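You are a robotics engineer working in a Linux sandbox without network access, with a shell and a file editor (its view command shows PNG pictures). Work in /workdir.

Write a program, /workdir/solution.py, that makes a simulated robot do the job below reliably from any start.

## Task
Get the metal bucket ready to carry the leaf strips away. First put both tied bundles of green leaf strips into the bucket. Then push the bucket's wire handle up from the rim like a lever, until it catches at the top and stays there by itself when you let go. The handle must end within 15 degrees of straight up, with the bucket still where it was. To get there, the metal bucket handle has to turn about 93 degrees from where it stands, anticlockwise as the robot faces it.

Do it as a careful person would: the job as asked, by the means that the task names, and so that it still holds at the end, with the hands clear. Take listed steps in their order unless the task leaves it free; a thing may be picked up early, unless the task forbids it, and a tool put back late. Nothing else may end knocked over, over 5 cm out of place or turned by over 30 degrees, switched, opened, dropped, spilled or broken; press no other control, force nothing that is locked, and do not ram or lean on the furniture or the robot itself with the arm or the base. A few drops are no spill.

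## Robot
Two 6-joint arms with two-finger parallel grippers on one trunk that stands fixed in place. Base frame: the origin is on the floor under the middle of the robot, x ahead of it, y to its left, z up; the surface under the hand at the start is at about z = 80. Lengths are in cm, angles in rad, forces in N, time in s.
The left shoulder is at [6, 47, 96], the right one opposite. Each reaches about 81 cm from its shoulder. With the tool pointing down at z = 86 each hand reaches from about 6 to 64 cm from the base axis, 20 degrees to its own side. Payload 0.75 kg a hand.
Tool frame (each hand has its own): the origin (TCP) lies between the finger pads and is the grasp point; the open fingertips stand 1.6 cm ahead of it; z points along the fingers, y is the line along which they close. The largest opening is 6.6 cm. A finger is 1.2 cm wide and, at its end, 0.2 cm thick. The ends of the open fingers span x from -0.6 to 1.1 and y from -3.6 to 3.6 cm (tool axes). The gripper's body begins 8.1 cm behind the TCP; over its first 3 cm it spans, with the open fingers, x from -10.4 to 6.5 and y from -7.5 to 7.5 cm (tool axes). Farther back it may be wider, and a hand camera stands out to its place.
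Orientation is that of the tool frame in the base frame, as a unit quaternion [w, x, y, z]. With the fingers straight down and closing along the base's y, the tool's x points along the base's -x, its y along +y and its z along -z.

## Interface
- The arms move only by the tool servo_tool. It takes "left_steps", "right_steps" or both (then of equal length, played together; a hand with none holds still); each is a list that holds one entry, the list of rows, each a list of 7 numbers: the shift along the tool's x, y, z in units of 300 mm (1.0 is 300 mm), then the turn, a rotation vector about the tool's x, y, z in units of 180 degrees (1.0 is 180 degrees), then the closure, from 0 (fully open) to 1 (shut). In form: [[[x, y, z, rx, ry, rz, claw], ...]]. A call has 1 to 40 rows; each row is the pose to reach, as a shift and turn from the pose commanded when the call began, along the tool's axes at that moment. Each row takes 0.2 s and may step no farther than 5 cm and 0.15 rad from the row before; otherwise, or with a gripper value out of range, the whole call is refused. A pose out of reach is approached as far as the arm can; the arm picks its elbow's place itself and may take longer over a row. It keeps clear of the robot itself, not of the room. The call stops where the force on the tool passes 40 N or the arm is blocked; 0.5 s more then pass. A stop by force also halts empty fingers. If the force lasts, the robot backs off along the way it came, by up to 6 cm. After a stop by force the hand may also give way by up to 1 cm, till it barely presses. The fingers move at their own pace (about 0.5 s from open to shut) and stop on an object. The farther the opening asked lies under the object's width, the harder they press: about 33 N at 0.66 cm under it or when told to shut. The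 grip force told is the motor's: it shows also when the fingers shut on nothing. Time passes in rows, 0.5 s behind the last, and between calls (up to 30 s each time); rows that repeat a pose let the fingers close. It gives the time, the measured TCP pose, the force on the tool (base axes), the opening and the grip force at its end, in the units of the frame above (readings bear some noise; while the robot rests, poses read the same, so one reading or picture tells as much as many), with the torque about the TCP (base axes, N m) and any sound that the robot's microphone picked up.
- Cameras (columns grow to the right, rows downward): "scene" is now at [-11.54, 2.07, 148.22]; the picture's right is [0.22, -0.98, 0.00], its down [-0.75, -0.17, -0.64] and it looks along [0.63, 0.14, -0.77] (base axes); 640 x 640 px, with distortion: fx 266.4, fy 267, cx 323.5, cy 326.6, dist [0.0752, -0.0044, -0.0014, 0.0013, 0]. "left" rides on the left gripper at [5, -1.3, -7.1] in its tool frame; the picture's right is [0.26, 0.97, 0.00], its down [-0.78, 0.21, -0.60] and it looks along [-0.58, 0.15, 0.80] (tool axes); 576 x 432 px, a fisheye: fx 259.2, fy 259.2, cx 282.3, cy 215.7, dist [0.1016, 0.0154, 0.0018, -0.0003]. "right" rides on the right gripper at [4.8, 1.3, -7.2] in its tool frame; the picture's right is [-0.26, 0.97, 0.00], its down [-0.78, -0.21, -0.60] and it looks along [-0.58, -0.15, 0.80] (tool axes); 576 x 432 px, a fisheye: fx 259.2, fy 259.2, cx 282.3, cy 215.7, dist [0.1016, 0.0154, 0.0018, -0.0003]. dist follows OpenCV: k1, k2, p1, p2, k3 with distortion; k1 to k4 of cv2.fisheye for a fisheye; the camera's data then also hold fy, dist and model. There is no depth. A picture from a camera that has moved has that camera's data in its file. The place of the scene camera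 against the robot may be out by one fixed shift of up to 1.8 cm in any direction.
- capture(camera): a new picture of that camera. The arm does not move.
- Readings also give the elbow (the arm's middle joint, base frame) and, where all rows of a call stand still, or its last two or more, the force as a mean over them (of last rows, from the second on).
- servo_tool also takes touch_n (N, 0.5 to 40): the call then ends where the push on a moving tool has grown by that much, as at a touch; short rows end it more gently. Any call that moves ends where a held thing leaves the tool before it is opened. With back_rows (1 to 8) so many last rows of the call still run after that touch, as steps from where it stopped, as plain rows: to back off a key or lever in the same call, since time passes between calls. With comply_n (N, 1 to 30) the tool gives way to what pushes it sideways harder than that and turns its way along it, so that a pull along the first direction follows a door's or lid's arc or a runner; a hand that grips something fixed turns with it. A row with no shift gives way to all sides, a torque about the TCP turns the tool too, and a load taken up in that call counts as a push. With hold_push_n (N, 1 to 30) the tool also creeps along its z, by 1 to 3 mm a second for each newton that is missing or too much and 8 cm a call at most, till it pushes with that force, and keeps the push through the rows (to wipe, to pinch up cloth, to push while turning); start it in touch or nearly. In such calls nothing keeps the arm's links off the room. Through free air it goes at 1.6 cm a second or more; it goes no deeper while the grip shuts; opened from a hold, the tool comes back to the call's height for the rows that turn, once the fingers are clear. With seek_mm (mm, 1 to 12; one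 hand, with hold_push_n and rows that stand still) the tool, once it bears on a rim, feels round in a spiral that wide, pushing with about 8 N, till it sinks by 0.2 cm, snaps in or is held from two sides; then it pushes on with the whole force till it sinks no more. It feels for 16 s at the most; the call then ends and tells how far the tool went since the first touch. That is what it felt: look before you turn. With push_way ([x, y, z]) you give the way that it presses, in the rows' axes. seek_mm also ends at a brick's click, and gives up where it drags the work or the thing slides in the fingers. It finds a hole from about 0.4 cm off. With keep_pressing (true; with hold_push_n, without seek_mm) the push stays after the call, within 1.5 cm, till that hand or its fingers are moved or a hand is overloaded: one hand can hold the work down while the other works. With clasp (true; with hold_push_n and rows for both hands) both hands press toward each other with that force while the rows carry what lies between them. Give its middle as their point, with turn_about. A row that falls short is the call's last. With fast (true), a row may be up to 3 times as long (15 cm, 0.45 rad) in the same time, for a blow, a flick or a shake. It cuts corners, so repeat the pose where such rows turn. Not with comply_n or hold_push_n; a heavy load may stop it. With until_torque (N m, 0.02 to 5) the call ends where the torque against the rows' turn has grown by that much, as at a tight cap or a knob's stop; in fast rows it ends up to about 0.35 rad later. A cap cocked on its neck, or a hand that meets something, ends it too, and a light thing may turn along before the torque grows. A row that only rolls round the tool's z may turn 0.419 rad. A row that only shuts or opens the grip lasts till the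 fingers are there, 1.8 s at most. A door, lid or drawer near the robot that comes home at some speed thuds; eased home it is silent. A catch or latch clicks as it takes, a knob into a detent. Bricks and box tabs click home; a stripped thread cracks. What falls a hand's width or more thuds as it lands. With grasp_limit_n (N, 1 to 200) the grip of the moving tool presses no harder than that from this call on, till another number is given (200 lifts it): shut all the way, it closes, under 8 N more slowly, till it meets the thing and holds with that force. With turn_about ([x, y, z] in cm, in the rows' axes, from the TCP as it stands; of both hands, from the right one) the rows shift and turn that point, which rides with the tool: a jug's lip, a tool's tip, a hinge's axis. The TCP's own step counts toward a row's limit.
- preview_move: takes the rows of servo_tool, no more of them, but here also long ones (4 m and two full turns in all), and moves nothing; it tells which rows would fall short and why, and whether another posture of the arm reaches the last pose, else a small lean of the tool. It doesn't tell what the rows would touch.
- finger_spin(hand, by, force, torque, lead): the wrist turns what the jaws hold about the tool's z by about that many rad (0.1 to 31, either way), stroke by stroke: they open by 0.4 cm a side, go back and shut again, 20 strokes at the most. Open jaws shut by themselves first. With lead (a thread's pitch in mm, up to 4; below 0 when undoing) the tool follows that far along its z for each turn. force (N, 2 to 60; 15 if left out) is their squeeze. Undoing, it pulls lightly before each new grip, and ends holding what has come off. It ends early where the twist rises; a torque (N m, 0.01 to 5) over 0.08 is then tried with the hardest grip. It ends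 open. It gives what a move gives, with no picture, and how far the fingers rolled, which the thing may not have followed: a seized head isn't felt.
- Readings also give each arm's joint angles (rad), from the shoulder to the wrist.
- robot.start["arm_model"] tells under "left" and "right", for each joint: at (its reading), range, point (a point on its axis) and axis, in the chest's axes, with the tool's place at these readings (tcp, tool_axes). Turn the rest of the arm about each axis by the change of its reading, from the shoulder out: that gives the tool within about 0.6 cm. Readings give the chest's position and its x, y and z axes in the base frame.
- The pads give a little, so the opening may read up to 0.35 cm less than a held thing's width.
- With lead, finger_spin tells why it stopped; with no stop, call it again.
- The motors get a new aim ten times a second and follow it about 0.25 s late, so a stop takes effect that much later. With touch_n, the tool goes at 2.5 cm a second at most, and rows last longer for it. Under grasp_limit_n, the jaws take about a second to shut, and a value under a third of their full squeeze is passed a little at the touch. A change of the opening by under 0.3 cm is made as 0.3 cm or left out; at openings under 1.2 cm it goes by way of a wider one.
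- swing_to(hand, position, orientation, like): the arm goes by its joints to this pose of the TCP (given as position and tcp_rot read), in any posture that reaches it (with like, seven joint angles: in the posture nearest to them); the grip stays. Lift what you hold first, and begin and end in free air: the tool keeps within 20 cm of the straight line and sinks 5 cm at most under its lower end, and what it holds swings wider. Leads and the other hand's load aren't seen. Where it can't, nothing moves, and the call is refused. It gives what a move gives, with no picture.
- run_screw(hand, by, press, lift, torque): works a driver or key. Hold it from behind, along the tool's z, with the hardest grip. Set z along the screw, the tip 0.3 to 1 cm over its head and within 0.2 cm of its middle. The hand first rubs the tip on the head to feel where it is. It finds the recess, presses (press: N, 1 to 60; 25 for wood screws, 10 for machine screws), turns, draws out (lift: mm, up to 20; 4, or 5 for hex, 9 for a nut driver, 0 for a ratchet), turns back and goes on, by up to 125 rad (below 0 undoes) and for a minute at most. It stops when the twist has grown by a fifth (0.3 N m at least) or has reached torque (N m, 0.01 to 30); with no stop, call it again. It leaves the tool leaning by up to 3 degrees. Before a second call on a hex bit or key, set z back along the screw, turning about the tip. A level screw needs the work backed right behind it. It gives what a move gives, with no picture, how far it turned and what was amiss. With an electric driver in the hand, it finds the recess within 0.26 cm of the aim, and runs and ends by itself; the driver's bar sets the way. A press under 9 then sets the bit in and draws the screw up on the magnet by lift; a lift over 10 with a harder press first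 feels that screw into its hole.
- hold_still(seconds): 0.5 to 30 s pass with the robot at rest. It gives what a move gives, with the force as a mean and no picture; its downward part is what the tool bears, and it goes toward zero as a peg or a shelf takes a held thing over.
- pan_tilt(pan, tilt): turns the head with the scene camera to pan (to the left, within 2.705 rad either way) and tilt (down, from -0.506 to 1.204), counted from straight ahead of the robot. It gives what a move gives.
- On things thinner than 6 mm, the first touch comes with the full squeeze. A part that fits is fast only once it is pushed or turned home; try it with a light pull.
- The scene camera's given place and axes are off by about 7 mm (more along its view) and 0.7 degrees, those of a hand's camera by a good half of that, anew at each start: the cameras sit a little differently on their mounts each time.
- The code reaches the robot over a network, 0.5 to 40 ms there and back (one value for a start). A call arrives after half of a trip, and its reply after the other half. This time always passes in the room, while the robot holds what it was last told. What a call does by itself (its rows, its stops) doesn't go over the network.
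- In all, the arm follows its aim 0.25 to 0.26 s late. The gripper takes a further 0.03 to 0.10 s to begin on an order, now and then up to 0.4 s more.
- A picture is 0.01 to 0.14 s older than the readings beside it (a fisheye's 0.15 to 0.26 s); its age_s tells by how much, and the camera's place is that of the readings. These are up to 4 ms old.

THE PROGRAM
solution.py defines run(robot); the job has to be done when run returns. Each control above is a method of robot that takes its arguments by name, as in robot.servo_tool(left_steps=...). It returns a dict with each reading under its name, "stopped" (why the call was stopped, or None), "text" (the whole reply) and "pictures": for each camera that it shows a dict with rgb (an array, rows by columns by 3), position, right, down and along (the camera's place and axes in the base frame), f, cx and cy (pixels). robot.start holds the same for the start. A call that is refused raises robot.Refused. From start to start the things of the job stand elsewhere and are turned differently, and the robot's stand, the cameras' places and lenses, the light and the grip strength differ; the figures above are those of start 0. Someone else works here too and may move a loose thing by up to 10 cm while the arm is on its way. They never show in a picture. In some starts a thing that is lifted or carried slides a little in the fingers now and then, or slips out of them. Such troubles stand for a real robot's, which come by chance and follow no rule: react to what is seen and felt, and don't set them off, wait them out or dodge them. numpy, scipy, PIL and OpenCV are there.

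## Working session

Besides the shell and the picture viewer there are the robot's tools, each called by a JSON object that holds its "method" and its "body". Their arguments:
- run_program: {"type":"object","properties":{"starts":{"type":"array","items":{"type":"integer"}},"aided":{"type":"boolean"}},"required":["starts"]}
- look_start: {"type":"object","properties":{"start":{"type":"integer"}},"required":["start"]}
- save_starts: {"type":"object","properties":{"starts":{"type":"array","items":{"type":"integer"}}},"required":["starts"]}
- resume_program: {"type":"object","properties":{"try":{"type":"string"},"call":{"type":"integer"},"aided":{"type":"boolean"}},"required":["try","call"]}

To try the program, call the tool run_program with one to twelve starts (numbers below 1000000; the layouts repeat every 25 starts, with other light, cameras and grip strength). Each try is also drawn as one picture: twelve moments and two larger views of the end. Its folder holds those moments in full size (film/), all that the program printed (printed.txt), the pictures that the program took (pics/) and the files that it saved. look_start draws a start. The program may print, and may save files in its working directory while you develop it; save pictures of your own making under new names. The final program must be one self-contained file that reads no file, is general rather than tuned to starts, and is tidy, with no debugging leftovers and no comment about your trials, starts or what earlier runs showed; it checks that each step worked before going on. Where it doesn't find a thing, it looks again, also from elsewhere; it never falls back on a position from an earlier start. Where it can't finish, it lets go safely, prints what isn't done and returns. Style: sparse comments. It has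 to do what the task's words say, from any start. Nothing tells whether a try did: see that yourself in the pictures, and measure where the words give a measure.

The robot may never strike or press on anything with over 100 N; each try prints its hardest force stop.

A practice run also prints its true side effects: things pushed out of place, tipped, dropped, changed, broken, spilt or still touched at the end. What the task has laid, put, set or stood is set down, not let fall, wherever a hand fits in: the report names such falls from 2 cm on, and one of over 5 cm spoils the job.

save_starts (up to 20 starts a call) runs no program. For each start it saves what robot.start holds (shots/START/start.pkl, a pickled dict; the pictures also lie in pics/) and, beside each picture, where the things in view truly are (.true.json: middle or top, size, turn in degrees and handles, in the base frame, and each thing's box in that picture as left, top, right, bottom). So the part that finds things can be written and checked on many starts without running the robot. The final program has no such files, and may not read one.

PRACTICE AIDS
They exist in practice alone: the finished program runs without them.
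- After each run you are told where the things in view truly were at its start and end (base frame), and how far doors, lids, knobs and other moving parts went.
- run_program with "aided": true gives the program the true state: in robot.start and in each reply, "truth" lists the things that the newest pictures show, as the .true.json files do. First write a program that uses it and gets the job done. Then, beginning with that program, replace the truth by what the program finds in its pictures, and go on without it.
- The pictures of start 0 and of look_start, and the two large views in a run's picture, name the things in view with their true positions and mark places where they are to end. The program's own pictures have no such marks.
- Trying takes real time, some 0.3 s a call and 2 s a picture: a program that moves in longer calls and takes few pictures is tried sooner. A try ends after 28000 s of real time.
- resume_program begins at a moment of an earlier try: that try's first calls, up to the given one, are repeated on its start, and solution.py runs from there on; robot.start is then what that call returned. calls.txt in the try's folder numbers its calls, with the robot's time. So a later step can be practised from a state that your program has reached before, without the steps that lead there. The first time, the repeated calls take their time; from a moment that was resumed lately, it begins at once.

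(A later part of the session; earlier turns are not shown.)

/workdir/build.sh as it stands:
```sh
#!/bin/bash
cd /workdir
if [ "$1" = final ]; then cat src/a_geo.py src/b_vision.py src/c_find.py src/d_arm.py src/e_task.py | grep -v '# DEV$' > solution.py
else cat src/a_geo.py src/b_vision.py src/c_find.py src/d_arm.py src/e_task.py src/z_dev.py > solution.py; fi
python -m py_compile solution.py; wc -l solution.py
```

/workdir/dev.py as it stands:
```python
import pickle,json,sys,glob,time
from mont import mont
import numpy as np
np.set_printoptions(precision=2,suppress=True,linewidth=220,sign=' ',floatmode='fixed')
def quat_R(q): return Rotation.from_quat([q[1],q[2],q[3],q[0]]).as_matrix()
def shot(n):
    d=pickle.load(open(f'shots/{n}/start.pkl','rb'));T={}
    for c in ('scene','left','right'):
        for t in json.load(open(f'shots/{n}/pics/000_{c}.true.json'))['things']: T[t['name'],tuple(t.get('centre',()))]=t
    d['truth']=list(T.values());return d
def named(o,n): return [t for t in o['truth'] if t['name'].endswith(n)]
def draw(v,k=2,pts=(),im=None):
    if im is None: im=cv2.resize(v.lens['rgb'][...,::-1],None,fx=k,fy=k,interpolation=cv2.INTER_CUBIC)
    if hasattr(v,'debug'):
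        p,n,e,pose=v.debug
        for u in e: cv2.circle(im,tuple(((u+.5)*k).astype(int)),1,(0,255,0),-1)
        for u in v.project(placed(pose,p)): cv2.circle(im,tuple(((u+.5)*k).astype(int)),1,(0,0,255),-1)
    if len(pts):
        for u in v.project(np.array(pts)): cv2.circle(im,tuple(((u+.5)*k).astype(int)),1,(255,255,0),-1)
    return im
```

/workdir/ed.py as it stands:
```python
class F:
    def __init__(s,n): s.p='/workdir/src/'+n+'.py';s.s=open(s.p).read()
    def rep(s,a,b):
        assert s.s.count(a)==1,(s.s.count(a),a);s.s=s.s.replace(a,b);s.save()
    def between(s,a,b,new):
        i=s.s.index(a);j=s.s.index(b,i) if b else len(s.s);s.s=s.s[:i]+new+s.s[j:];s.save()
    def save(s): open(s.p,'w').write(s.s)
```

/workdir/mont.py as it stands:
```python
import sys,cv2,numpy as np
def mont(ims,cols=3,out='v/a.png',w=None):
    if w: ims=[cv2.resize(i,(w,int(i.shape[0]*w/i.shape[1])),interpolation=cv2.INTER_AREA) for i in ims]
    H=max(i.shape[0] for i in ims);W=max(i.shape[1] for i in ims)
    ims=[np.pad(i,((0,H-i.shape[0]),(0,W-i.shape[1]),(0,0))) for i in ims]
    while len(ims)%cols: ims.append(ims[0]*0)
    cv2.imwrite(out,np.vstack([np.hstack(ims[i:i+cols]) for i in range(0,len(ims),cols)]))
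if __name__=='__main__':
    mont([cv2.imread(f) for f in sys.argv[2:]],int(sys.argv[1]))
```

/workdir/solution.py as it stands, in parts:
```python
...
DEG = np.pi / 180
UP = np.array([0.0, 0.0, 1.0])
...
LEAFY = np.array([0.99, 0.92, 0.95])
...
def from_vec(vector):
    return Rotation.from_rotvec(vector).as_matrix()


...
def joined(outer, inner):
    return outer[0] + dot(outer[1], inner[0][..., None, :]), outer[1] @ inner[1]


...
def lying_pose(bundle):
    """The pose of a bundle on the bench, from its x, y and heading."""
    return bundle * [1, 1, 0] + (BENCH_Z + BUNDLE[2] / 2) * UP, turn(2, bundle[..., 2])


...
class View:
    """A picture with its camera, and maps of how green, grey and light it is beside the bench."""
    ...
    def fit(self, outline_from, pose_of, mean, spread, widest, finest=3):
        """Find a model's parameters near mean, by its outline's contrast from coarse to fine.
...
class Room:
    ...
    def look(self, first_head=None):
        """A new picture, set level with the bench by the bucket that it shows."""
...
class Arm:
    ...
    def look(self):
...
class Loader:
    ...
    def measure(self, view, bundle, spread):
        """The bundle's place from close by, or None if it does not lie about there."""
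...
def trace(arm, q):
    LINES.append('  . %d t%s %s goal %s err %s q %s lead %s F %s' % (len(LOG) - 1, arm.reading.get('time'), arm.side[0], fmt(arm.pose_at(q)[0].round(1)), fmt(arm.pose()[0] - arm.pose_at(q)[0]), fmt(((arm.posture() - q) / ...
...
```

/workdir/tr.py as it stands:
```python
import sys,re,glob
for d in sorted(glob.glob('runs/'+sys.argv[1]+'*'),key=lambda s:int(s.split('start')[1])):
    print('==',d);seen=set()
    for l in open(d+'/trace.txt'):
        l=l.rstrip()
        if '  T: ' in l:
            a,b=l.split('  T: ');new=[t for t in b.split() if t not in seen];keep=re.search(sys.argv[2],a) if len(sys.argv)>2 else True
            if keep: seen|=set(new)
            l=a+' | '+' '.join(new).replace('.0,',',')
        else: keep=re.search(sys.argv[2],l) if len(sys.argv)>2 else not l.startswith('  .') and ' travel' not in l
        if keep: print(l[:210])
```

View /workdir/runs/039_start389/film.png

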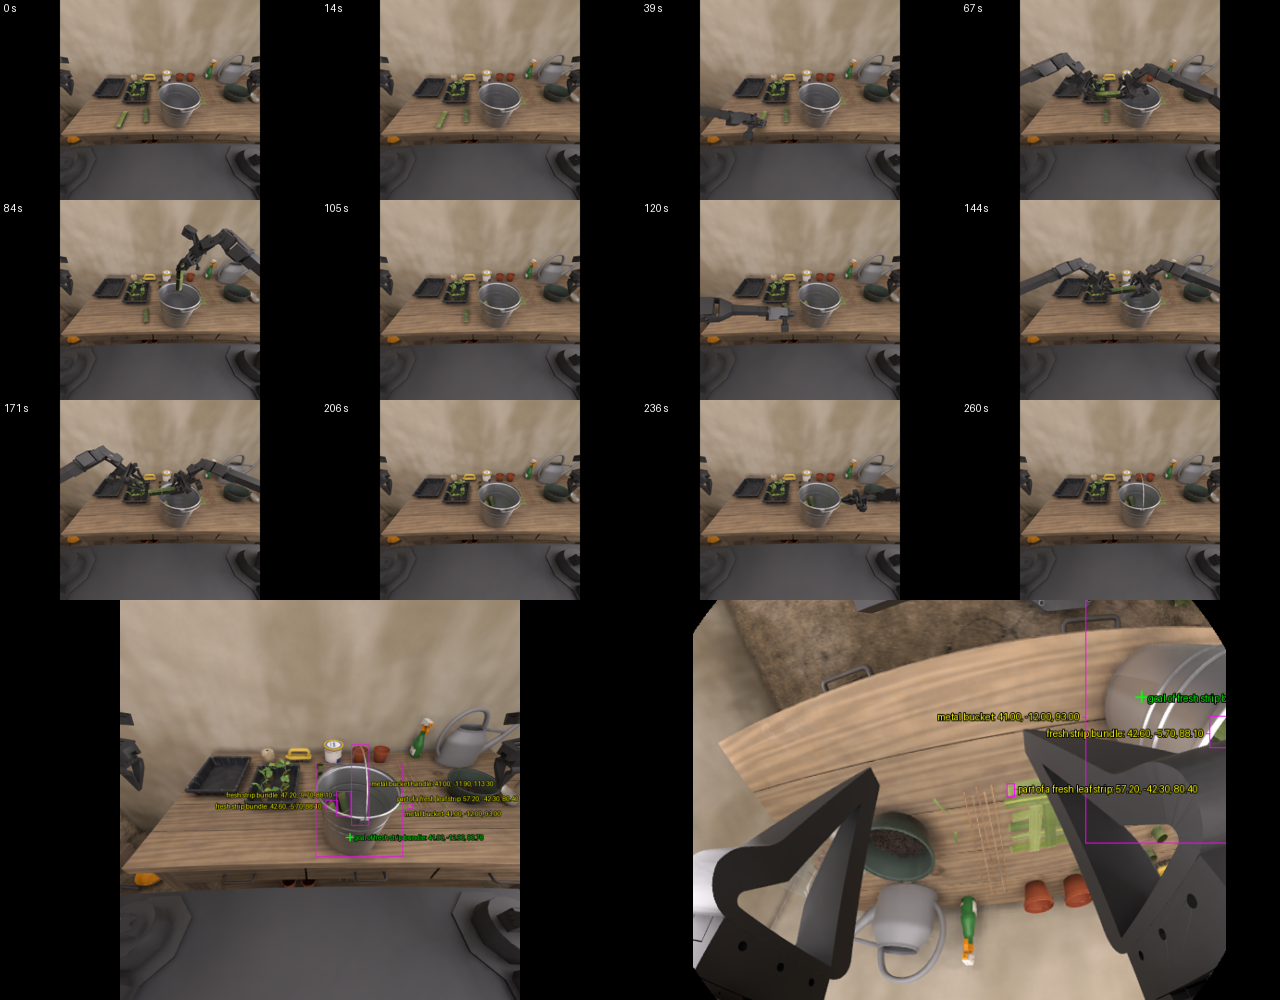

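```bash
cd /workdir && for r in 036 037 038 039_start364; do python tr.py $r "measure|hold |PRINT|hand over" | awk '/^==/{print;next} /measure/ && (/\[2[67][0-9]\./ || /\[[89][0-9]\./) {print; f=1; next} f&&/hold /{print; f=0} /PRINT/{print}' | cut -c1-150; done
```

```text
== runs/036_start214
50 measure [38.18,-0.17] [272.16,-0.08,-0.01] [-0.06,-0.03] 0.96 | b[37.9,0.2,112.2,91,1,110.7]
52 measure [38.59,-0.24] [271.98,-0.18,0.01] [-0.08,-0.03] 0.92 | 
59 hold [5.83,0.86,40.0] [5.89,1.22,43.56] 3.29 | b[36.7,-1.4,125.2,89,8,123.1]
94 measure [38.09,0.11] [271.92,-0.03,-0.0] [-0.07,-0.04] 0.9 | b[37.9,0.5,112,91,2,110.4]
96 measure [38.64,0.06] [271.63,-0.12,-0.01] [-0.09,-0.03] 0.92 | 
103 hold [5.92,0.86,40.0] [5.93,1.19,42.3] 3.29 | b[36.6,-1.2,125.6,89,9,123.1]
145 PRINT Done: both bundles are in the bucket and its handle stands upright.
== runs/036_start314
25 measure [39.36,-0.13] [273.89,-0.03,-0.05] [0.04,0.02] 0.96 | b[38.4,1.5,113,92,3,111.6]
28 measure [39.7,-0.3] [273.65,-0.07,0.04] [0.15,0.05] 0.92 | 
35 hold [5.95,0.96,40.0] [6.05,1.17,42.15] 3.33 | b[37,0.2,125.9,92,6,123.8]
70 measure [39.14,-0.38] [272.51,-0.23,-0.04] [0.02,0.0] 0.9 | b[38.2,1.2,112.9,91,4,111.1]
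72 measure [39.6,-0.54] [272.22,-0.17,0.01] [0.13,0.05] 0.82 | 
79 hold [5.78,0.8,40.0] [5.83,0.81,43.71] 3.25 | b[37.1,-0.3,126.2,89,4,124.5]
119 PRINT Done: both bundles are in the bucket and its handle stands upright.
== runs/037_start329
22 PRINT Setback: there is no clear way for the arm
23 PRINT Setback: there is no clear way for the arm
24 PRINT Setback: there is no clear way for the arm
25 PRINT Setback: there is no clear way for the arm
26 PRINT Setback: there is no clear way for the arm
34 PRINT Not done: the bundles are not both in the bucket, and the handle has not been raised.
== runs/037_start337
32 measure [42.21,0.21] [273.25,0.18,-0.01] [-0.09,-0.04] 0.98 | b[42.7,-1.1,111.3,-90,10,109.0]
36 measure [42.28,0.26] [273.52,0.14,-0.03] [-0.16,-0.06] 0.95 | 
43 hold [6.03,0.66,40.0] [6.15,0.81,40.4] 3.22 | b[40.4,-2.7,125.4,-87,13,122.9]
80 measure [42.14,-0.01] [274.3,-0.69,-0.05] [-0.26,-0.02] 0.91 | b[42.8,-1.2,112.1,92,6,110.1]
82 measure [42.31,0.01] [273.46,-0.31,-0.02] [-0.05,-0.02] 0.92 | 
89 hold [5.84,0.65,40.0] [5.94,0.56,45.73] 3.25 | b[40.8,-2.3,124.8,91,2,123.4]
134 PRINT Done: both bundles are in the bucket and its handle stands upright.
== runs/037_start339
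== runs/038_start329
25 measure [23.11,5.9] [264.01,0.27,0.01] [0.01,-0.02] 0.97 | b[22.8,5.7,113,-95,2,111.5]
27 measure [23.6,5.72] [264.1,-0.05,0.02] [-0.04,-0.01] 0.95 | 
33 hold [6.1,0.8,40.0] [6.12,1.02,40.87] 3.11 | b[22.7,5.8,119.3,-95,5,117.3]
41 measure [23.55,6.2] [94.66,0.05,-0.02] [-0.01,-0.01] 0.98 | b[22.9,5.9,113.1,-88,5,111.3]
44 measure [23.33,6.35] [94.21,-0.03,-0.03] [0.01,-0.0] 0.82 | 
60 measure [44.05,41.67] [83.41,0.97,0.06] [-0.34,-0.02] 0.86 | b[43.9,40.8,81.3,-99,0,80.0]
62 measure [43.84,41.58] [83.02,0.23,-0.04] [-0.09,-0.05] 1.0 | 
64 measure [43.89,41.46] [83.18,0.29,-0.1] [-0.16,-0.06] 0.97 | 
67 hold [6.08,0.76,35.0] [6.12,1.09,44.87] 3.14 | b[43.6,40.6,88,-100,1,86.6]
75 measure [23.17,5.75] [264.11,-0.06,0.02] [-0.01,-0.02] 0.95 | b[22.8,5.6,113.2,-94,6,111.1]
77 measure [23.64,5.59] [264.1,-0.22,0.06] [0.07,0.03] 0.92 | 
83 hold [6.05,0.8,40.0] [6.11,0.72,40.63] 3.1 | b[22.7,5.6,120,-94,6,117.8]
119 measure [23.53,6.0] [266.68,-0.15,0.03] [0.06,0.03] 0.92 | b[23.1,5.9,113.1,88,5,111.1]
121 measure [24.0,5.9] [266.45,-0.09,0.01] [0.12,0.04] 0.83 | 
127 hold [6.05,0.67,40.0] [6.06,0.6,41.64] 3.11 | b[23.4,5.9,120.2,88,5,118.3]
171 PRINT Done: both bundles are in the bucket and its handle stands upright.
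== runs/038_start339
== runs/039_start364
25 measure [32.24,5.72] [273.07,-0.1,-0.06] [0.04,0.02] 0.92 | b[31.5,7.8,112.9,91,2,111.5]
27 measure [32.66,5.65] [273.03,-0.1,0.02] [0.05,0.02] 0.84 | 
33 hold [5.97,0.83,40.0] [6.07,0.76,41.34] 3.33 | b[31.9,7.8,119.6,89,1,118.2]
76 measure [35.71,-2.38] [272.54,-0.25,0.01] [-0.02,-0.02] 0.9 | b[35,-0.5,112.3,91,3,110.6]
78 measure [36.15,-2.52] [272.15,-0.18,0.0] [0.03,0.01] 0.79 | 
85 hold [5.85,0.81,40.0] [5.93,0.73,43.4] 3.34 | b[33.6,-2.3,125.6,89,4,123.9]
128 PRINT Done: both bundles are in the bucket and its handle stands upright.
```

```bash
cd /workdir && cat show.py; python show.py 039_start389 25 27 68 71 83 85
```

```text
exec(open('solution.py').read()+open('dev.py').read())
L=pickle.load(open(glob.glob('runs/'+sys.argv[1]+'*')[0]+'/log.pkl','rb'));ims=[]
for i in map(int,sys.argv[2:]):
    o=L[i];pic=list(o['pictures'].values())[0];v=View(pic,(0,0));tag=''
    if 'view' in o:
        tag,v.eye,v.axes,w,dbg,sh=o['view']
        if dbg: v.debug=dbg
    im=draw(v,1);cv2.putText(im,f'{i} {tag}',(5,20),0,.7,(0,255,255),2);ims.append(im)
mont(ims,3 if len(ims)>4 else 2)
```

View /workdir/v/a.png

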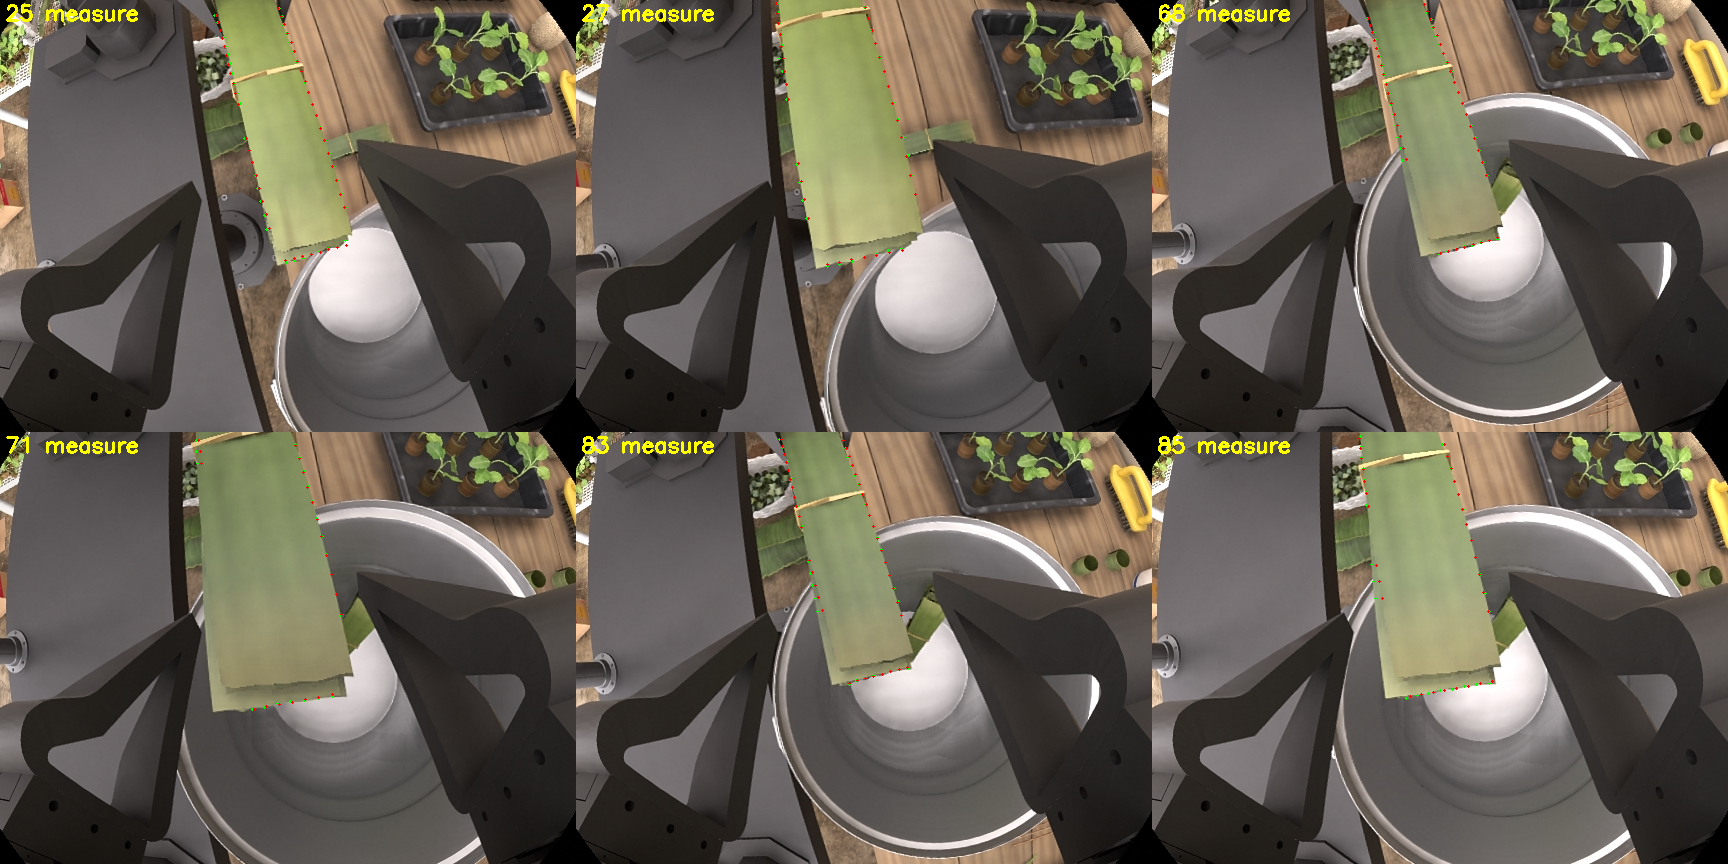

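```bash
cd /workdir && cat > t39.py <<'EOF'
exec(open('solution.py').read()+open('dev.py').read())
import re
for run in ['036_start214','036_start314','037_start337','038_start329','039_start364','039_start389']:
    L=pickle.load(open('runs/'+run+'/log.pkl','rb'))
    for l in open('runs/'+run+'/trace.txt'):
        m=re.match(r'(\d+) measure (\[.*?\]) (\[.*?\]) (\[.*?\]) ([\d.]+)',l)
        if not m: continue
        i=int(m[1]);o=L[i]
        if 'right' not in o['pictures']: continue
        pic=o['pictures']['right'];tag,eye,axes,w,dbg,sh=o['view'];v=View(pic,w);v.eye,v.axes,v.shown=eye,axes,sh.astype(np.float32)
        tcp=np.array(o['right_position'])+eye-np.array(pic['position'])
        b=np.r_[eval(m[2]),eval(m[3])[0]*DEG]
        def pose_of(x):
            middle, ax = lying_pose(x[..., :3])
            he = tcp + x[..., 5:6] * UP, from_vec(x[..., 3:6] * [1, 1, 0])
            return joined(he, (middle - tcp, ax * (LEAFY + x[..., None, 6:] * [0, 1, 0])))
        out=[]
        for k in (1,3,5):
            x,s=v.fit(bundle_outline,pose_of,np.r_[b,0,0,0,0],[.6,.6,5*DEG,k*DEG,k*DEG,.3*k**.7,.06],20,5)
            out.append('%s %.1f z%.2f w%.2f s%.2f'%(np.round(x[:2]-b[:2],1),x[3]/DEG,x[5],x[6],s))
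        print(run[-3:],i,m[5],' | '.join(out))
EOF
python t39.py
```

```text
Traceback (most recent call last):
  File "/workdir/t39.py", line 11, in <module>
    tcp=np.array(o['right_position'])+eye-np.array(pic['position'])
                 ~^^^^^^^^^^^^^^^^^^
KeyError: 'right_position'
```

```bash
cd /workdir && sed -i "s/np.array(o\['right_position'\])/np.array(next(k['right_position'] for k in L[i::-1] if 'right_position' in k))/" t39.py && python t39.py
```

```text
214 50 0.96 [-0.00 -0.00] -0.1 z-0.06 w-0.03 s0.98 | [-0.00 -0.00] -0.5 z-0.17 w-0.02 s0.96 | [-0.00  0.00] -0.6 z-0.27 w-0.01 s0.96
214 52 0.92 [ 0.00 -0.00] -0.2 z-0.07 w-0.03 s0.93 | [-0.00 -0.00] -0.8 z-0.18 w-0.02 s0.93 | [-0.00 -0.00] -1.1 z-0.22 w-0.01 s0.93
214 94 0.9 [-0.00 -0.00] -0.1 z-0.07 w-0.04 s0.90 | [-0.00  0.00] -0.4 z-0.24 w-0.03 s0.92 | [-0.00  0.00] -0.5 z-0.35 w-0.02 s0.92
214 96 0.92 [ 0.00 -0.00] -0.1 z-0.08 w-0.03 s0.93 | [-0.00 -0.00] -0.5 z-0.20 w-0.02 s0.90 | [-0.00 -0.00] -0.7 z-0.25 w-0.01 s0.93
314 25 0.96 [ 0.00 -0.00] -0.0 z0.04 w0.02 s0.96 | [ 0.00  0.00] -0.1 z0.14 w0.02 s0.94 | [ 0.00  0.00] -0.4 z0.20 w0.01 s0.96
314 28 0.92 [-0.00 -0.00] -0.1 z0.15 w0.05 s0.93 | [ 0.00  0.00] -0.8 z0.39 w0.03 s0.95 | [ 0.00  0.10] -1.1 z0.50 w0.02 s0.90
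314 70 0.9 [-0.00  0.00] -0.2 z0.01 w0.01 s0.88 | [-0.00  0.10] -1.1 z0.06 w0.01 s0.88 | [-0.00  0.20] -2.2 z0.13 w0.01 s0.92
314 72 0.82 [ 0.00  0.00] -0.2 z0.13 w0.05 s0.82 | [ 0.00  0.10] -1.4 z0.40 w0.03 s0.85 | [ 0.00  0.10] -2.9 z0.58 w0.02 s0.88
337 32 0.98 [-0.00  0.00] 0.1 z-0.09 w-0.04 s0.98 | [-0.00 -0.10] 1.2 z-0.30 w-0.03 s0.96 | [-0.00 -0.20] 3.5 z-0.65 w-0.04 s0.86
337 36 0.95 [ 0.00 -0.00] 0.2 z-0.15 w-0.06 s0.95 | [-0.10 -0.10] 1.2 z-0.47 w-0.04 s0.90 | [-0.10 -0.10] 2.2 z-0.68 w-0.03 s0.93
337 80 0.91 [-0.00  0.00] -0.7 z-0.27 w-0.02 s0.91 | [-0.00  0.10] -1.7 z-0.28 w-0.01 s0.95 | [ 0.00  0.10] -2.2 z-0.23 w-0.01 s0.93
337 82 0.92 [ 0.00  0.00] -0.3 z-0.04 w-0.02 s0.80 | [-0.00  0.00] -2.0 z-0.07 w-0.01 s0.93 | [-0.10  0.00] -3.7 z-0.03 w-0.00 s0.91
329 25 0.97 [-0.00 -0.00] 0.3 z-0.01 w-0.02 s0.98 | [-0.00 -0.10] 1.7 z-0.11 w-0.02 s0.98 | [-0.10 -0.20] 2.5 z-0.18 w-0.02 s0.98
329 27 0.95 [-0.00 -0.00] -0.0 z-0.03 w-0.01 s0.95 | [-0.00 -0.00] -0.2 z-0.07 w-0.01 s0.92 | [-0.00 -0.00] -0.4 z-0.09 w-0.00 s0.92
329 75 0.95 [-0.00 -0.00] 0.0 z-0.03 w-0.02 s0.92 | [-0.10 -0.00] 0.0 z-0.11 w-0.02 s0.95 | [-0.10 -0.00] -0.0 z-0.16 w-0.02 s0.92
329 77 0.92 [-0.00 -0.00] -0.2 z0.07 w0.02 s0.92 | [-0.00  0.00] -1.5 z0.23 w0.02 s0.97 | [-0.00  0.00] -2.5 z0.35 w0.01 s0.92
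329 119 0.92 [ 0.00 -0.00] -0.1 z0.06 w0.03 s0.94 | [ 0.00  0.10] -1.1 z0.23 w0.02 s0.96 | [ 0.00  0.10] -1.9 z0.38 w0.02 s0.96
329 121 0.83 [ 0.00  0.00] -0.1 z0.14 w0.05 s0.86 | [ 0.00  0.00] -1.5 z0.41 w0.03 s0.89 | [ 0.00  0.00] -3.1 z0.58 w0.02 s0.94
364 25 0.92 [ 0.00 -0.00] -0.1 z0.04 w0.02 s0.92 | [ 0.00  0.00] -0.5 z0.13 w0.01 s0.92 | [ 0.00  0.10] -0.9 z0.21 w0.01 s0.92
364 27 0.84 [ 0.00 -0.00] -0.1 z0.06 w0.02 s0.87 | [ 0.00  0.00] -0.7 z0.16 w0.01 s0.87 | [ 0.00  0.00] -1.3 z0.23 w0.01 s0.84
364 76 0.9 [-0.00 -0.00] -0.2 z-0.03 w-0.02 s0.88 | [-0.00  0.00] -1.3 z-0.08 w-0.01 s0.88 | [-0.00  0.10] -2.3 z-0.06 w-0.00 s0.89
364 78 0.79 [ 0.00 -0.00] -0.2 z0.03 w0.01 s0.79 | [ 0.00  0.00] -1.4 z0.11 w0.01 s0.82 | [ 0.00  0.00] -3.3 z0.23 w0.01 s0.80
389 25 0.94 [-0.00  0.00] -0.1 z0.08 w0.04 s0.92 | [-0.00  0.00] -0.8 z0.28 w0.03 s0.94 | [ 0.00  0.10] -2.0 z0.43 w0.02 s0.94
389 27 0.86 [ 0.00  0.00] -0.1 z0.19 w0.06 s0.86 | [ 0.00  0.00] -1.0 z0.52 w0.04 s0.89 | [ 0.00  0.00] -2.2 z0.69 w0.02 s0.86
389 68 0.82 [ 0.00 -0.00] -0.1 z0.03 w0.02 s0.80 | [-0.00  0.10] -1.1 z0.25 w0.03 s0.84 | [-0.00  0.20] -2.6 z0.50 w0.03 s0.86
389 71 0.54 [ 0.00 -0.00] 0.2 z0.16 w0.05 s0.54 | [ 0.00  0.10] 1.0 z0.63 w0.04 s0.61 | [ 0.00  0.10] -2.9 z1.25 w0.04 s0.76
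389 83 0.81 [-0.00  0.00] -0.1 z0.01 w0.00 s0.79 | [-0.00  0.10] -1.1 z0.14 w0.01 s0.83 | [ 0.00  0.20] -3.5 z0.39 w0.02 s0.77
389 85 0.73 [ 0.00 -0.00] -0.0 z0.04 w0.01 s0.73 | [ 0.00  0.00] -1.9 z0.42 w0.03 s0.70 | [-0.00  0.00] -4.9 z0.74 w0.03 s0.84
```

```bash
cd /workdir && for r in 031 032 035 036 039; do python tr.py $r " top" | tr '\n' ' ' | sed 's/== runs\//\n/g' | sed -E 's/ [0-9]+ top \|.* H/ /'; done | sort -k2 -n | tr '\n' ';'; echo; sed -n '/^81 handle/,$p' runs/039_start353/trace.txt | cut -c1-220
```

```text
039_start353 -7.4 ;032_start303 -7.0 ;035_start318 -6.5 ;035_start324 -4.1 ;032_start305 -3.2 ;035_start316 -3.1 ;035_start312 -2.4 ;032_start302 -2.3 ;032_start310 -2.1 ;032_start301 -1.9 ;032_start311 -1.9 ;032_start307 -1.3 ;035_start317 -1.1 ;036_start214 -1.1 ;031_start212 -0.5 ;039_start364 -0.5 ;036_start314 -0.4 ;032_start300 -0.3 ;039_start389 -0.3 ;;035_start315 -0.0 ;035_start321 0.6 ;035_start320 0.7 ;031_start89 1.3 ;031_start214 1.5 ;035_start314 1.6 ;032_start309 1.9 ;031_start204 2.0 ;035_start319 2.0 ;035_start304 2.1 ;032_start308 2.3 ;032_start306 2.6 ;032_start313 3.1 ;039_start347 3.3 ;031_start223 4.3 ;031_start222 5.2 ;
81 handle [0.08,64.5,20.0,0.16,0.0]
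81 right travel 1.0 lack 0.0 gap 6.81
  . 82 t146.2 r goal [30.7,-23.2,108.4] err [-0.16,-0.16,-0.09] q [-0.4,-0.2,0.1,-0.7,0.4,-0.4] lead [-1.4,0.2] F [-0.2,-2.7,5.7]
83 right align [-1.22,-0.46,-0.87] [-3.73,-2.21,1.47] 0.79  T: b[41.9,-6.3,88.3,-45.0,68.0,80.4] K[36.0,-2.0,93.0,0.0,0.0,80.0] b[36.6,-8.9,88.2,121.0,66.0,80.4] H93.0
  . 84 t148.4 r goal [31.1,-20.6,100.3] err [0.01,-0.18,-0.11] q [-0.4,0.0,0.1,-0.4,0.3,0.3] lead [-1.4,0.4] F [-8.6,-6.6,2.7]
  . 85 t150.3 r goal [31.7,-17.5,100.3] err [-0.17,0.01,-0.17] q [0.3,-0.2,0.4,0.3,-0.5,-0.3] lead [-1.4,0.3] F [-8.4,-7.1,1.9]
  . 86 t151.9 r goal [31.7,-17.5,102.3] err [0.05,0.04,-0.07] q [0.2,0.0,-0.3,-0.6,-0.4,0.7] lead [-1.4,0.5] F [2.6,0.3,-9.8]
  . 87 t153.4 r goal [31.7,-17.5,104.0] err [-0.08,-0.07,-0.32] q [0.0,0.1,0.5,0.3,-0.2,-0.4] lead [-1.4,0.5] F [0.5,3.0,-9.6]
  . 88 t155.1 r goal [31.7,-17.5,106.3] err [0.1,0.04,0.01] q [0.1,0.1,-0.1,0.0,-0.3,0.0] lead [-1.5,0.5] F [2.8,1.1,-9.3]
  . 89 t156.4 r goal [31.7,-17.1,107.4] err [-0.29,0.09,0.08] q [0.3,-0.3,-0.0,-0.7,0.0,0.3] lead [-1.5,0.5] F [4.1,-0.2,-8.6]
90 tip  T: b[42.0,-6.1,88.3,-45.0,68.0,80.4] K[36.1,-1.8,93.0,0.0,0.0,80.0] b[36.7,-8.7,88.2,121.0,66.0,80.4] H71.6
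  . 91 t159.0 r goal [31.7,-13.9,112.3] err [-0.04,0.17,-0.04] q [0.2,0.3,-0.2,0.1,0.1,-0.0] lead [-1.3,0.5] F [-8.2,-7.7,-4.3]
  . 92 t161.4 r goal [31.7,-9.8,115.4] err [-0.04,-0.05,-0.24] q [-0.2,0.1,0.3,0.5,0.4,-0.9] lead [-1.3,0.3] F [-7.8,-9.4,-5.7]
  . 93 t163.7 r goal [31.8,-4.8,116.8] err [-0.3,-0.08,-0.08] q [0.3,-0.4,0.4,-0.5,0.1,0.7] lead [-1.3,0.2] F [-8.7,-10.5,-7.2]
  . 94 t165.6 r goal [31.8,-3.1,116.9] err [0.07,0.09,-0.1] q [-0.0,0.2,0.0,0.3,-0.2,-0.3] lead [-1.3,0.5] F [-10.2,-10.9,-7.8]
95 top  T: b[42.0,-6.1,88.3,-45.0,68.0,80.4] K[36.1,-1.8,93.0,0.0,0.0,80.0] b[36.7,-8.7,88.2,121.0,66.0,80.4] H-7.4
  . 96 t167.4 r goal [31.2,-6.6,117.9] err [-0.07,0.25,-0.7] q [0.4,0.5,0.3,-0.4,-0.1,0.4] lead [-1.3,0.3] F [10.2,12.8,5.7]
  . 97 t169.1 r goal [30.0,-13.4,121.3] err [-0.29,-0.02,0.25] q [0.4,-0.3,-0.3,-0.6,0.3,0.9] lead [-1.7,0.3] F [9.5,10.1,6.8]
97 right travel 1.0 lack 0.0 gap 10.04
  . 98 t174.5 r goal [28.8,-47.4,114.9] err [0.0,-0.04,0.34] q [-0.9,-0.2,-0.5,1.0,0.0,-1.0] lead [-1.4,0.3] F [-8.5,1.5,-10.7]
99 scene [34.45,-1.85,0.8] [0.71,0.93]
99 handle [0.16,-7.0,1.0,0.02,0.01]
99 PRINT Done: both bundles are in the bucket and its handle stands upright.
```

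```bash
cd /workdir && cat hk.py; python hk.py 039_start353 | tail -22
```

```text
exec(open('solution.py').read()+open('dev.py').read())
for d in sys.argv[1:]:
    L=pickle.load(open(f'runs/{d}/log.pkl','rb'));last=None;print(d)
    for i,o in enumerate(L):
        if 'truth' in o:
            k=named(o,'bucket');h=named(o,'handle')
            if k and h:
                s=fmt(k[0]['centre'])+' yaw%s tilt%s H%s'%(k[0]['yaw'],k[0]['tilt'],h[0]['now'])
                if s!=last: print(' ',i,s,o.get('right_position'),o.get('right_force'))
                last=s
039_start353
  0 [36.0,-2.0,93.0] yaw0.0 tilt0 H93.0 [30.0, -46.97, 115.81] [-1.4, 0.3, -0.8]
  87 [36.0,-2.0,93.0] yaw0.0 tilt0 H87.9 [32.81, -17.16, 104.56] [0.5, 3.0, -9.6]
  88 [36.1,-1.8,93.0] yaw0.0 tilt0 H77.4 [32.99, -17.05, 107.19] [2.8, 1.1, -9.3]
  89 [36.1,-1.8,93.0] yaw0.0 tilt0 H71.6 [32.68, -16.51, 108.36] [4.1, -0.2, -8.6]
  91 [36.1,-1.8,93.0] yaw0.0 tilt0 H47.2 [32.87, -13.32, 113.09] [-8.2, -7.7, -4.3]
  92 [36.1,-1.8,93.0] yaw0.0 tilt0 H24.9 [32.91, -9.44, 116.02] [-7.8, -9.4, -5.7]
  93 [36.1,-1.8,93.0] yaw0.0 tilt0 H0.7 [32.68, -4.44, 117.62] [-8.7, -10.5, -7.2]
  94 [36.1,-1.8,93.0] yaw0.0 tilt0 H-7.4 [33.06, -2.51, 117.65] [-10.2, -10.9, -7.8]
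  96 [36.1,-1.8,93.0] yaw0.0 tilt0 H-7.5 [32.36, -5.86, 118.07] [10.2, 12.8, 5.7]
```

```bash
cd /workdir && cat > /tmp/e.py <<'EOF'
from ed import F
e=F('e_task')
e.rep("def measure(self, view, bundle, spread):","def measure(self, view, bundle, spread, held=False):")
e.rep("return x[:3] if share > 0.63 else None","return x[:3] if share > (0.45 if held else 0.63) else None")
e.rep("seen = self.measure(arm.look(), bundle, 0.6)","seen = self.measure(arm.look(), bundle, 0.6, held=giver is not None)")
e.rep("(2 - 2 * retries) * DEG","(3 - 2 * retries) * DEG")
EOF
PYTHONPATH=. python /tmp/e.py && ./build.sh final && grep -n "note(\|trace(\|LOG\|\.info\|debug\|DEV" solution.py; python - <<'EOF'
import ast,builtins,collections
src=open('/workdir/solution.py').read();t=ast.parse(src)
defs=set();uses=collections.Counter()
for n in ast.walk(t):
    if isinstance(n,(ast.FunctionDef,ast.ClassDef)): defs.add(n.name)
    elif isinstance(n,ast.Name):
        if isinstance(n.ctx,ast.Store): defs.add(n.id)
        else: uses[n.id]+=1
    elif isinstance(n,ast.arg): defs.add(n.arg)
    elif isinstance(n,ast.alias): defs.add(n.asname or n.name)
    elif isinstance(n,ast.ExceptHandler) and n.name: defs.add(n.name)
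attrs=collections.Counter(n.attr for n in ast.walk(t) if isinstance(n,ast.Attribute) and isinstance(n.ctx,ast.Load))
stored={n.attr for n in ast.walk(t) if isinstance(n,ast.Attribute) and isinstance(n.ctx,ast.Store)}
print('undefined',[u for u in uses if u not in defs and not hasattr(builtins,u)])
print('unused',[d for d in defs if not uses[d] and not attrs[d]])
print('unused attrs',[a for a in stored if not attrs[a]])
for f in ast.walk(t):
    if isinstance(f,ast.FunctionDef):
        st={n.id for n in ast.walk(f) if isinstance(n,ast.Name) and isinstance(n.ctx,ast.Store)}|{a.arg for a in f.args.args}
        ld={n.id for n in ast.walk(f) if isinstance(n,ast.Name) and isinstance(n.ctx,ast.Load)}
        if st-ld-{'_'}: print(f.name,st-ld-{'_'})
EOF
```

```text
1310 solution.py
undefined []
unused ['_', 'run', 'JOINT_SIGN', '__init__']
unused attrs []
```

```bash
cd /workdir && grep -ln JOINT_SIGN *.py src/*.py | tr '\n' ' '; sed -i '/^JOINT_SIGN/d' src/a_geo.py && ./build.sh final && rm -rf src_ctx8a && cp -r src src_ctx8a && md5sum solution.py
```

```text
jerr.py solution.py src/a_geo.py 1309 solution.py
19a4aeba7c62572b1b268b0087437cba  solution.py
```

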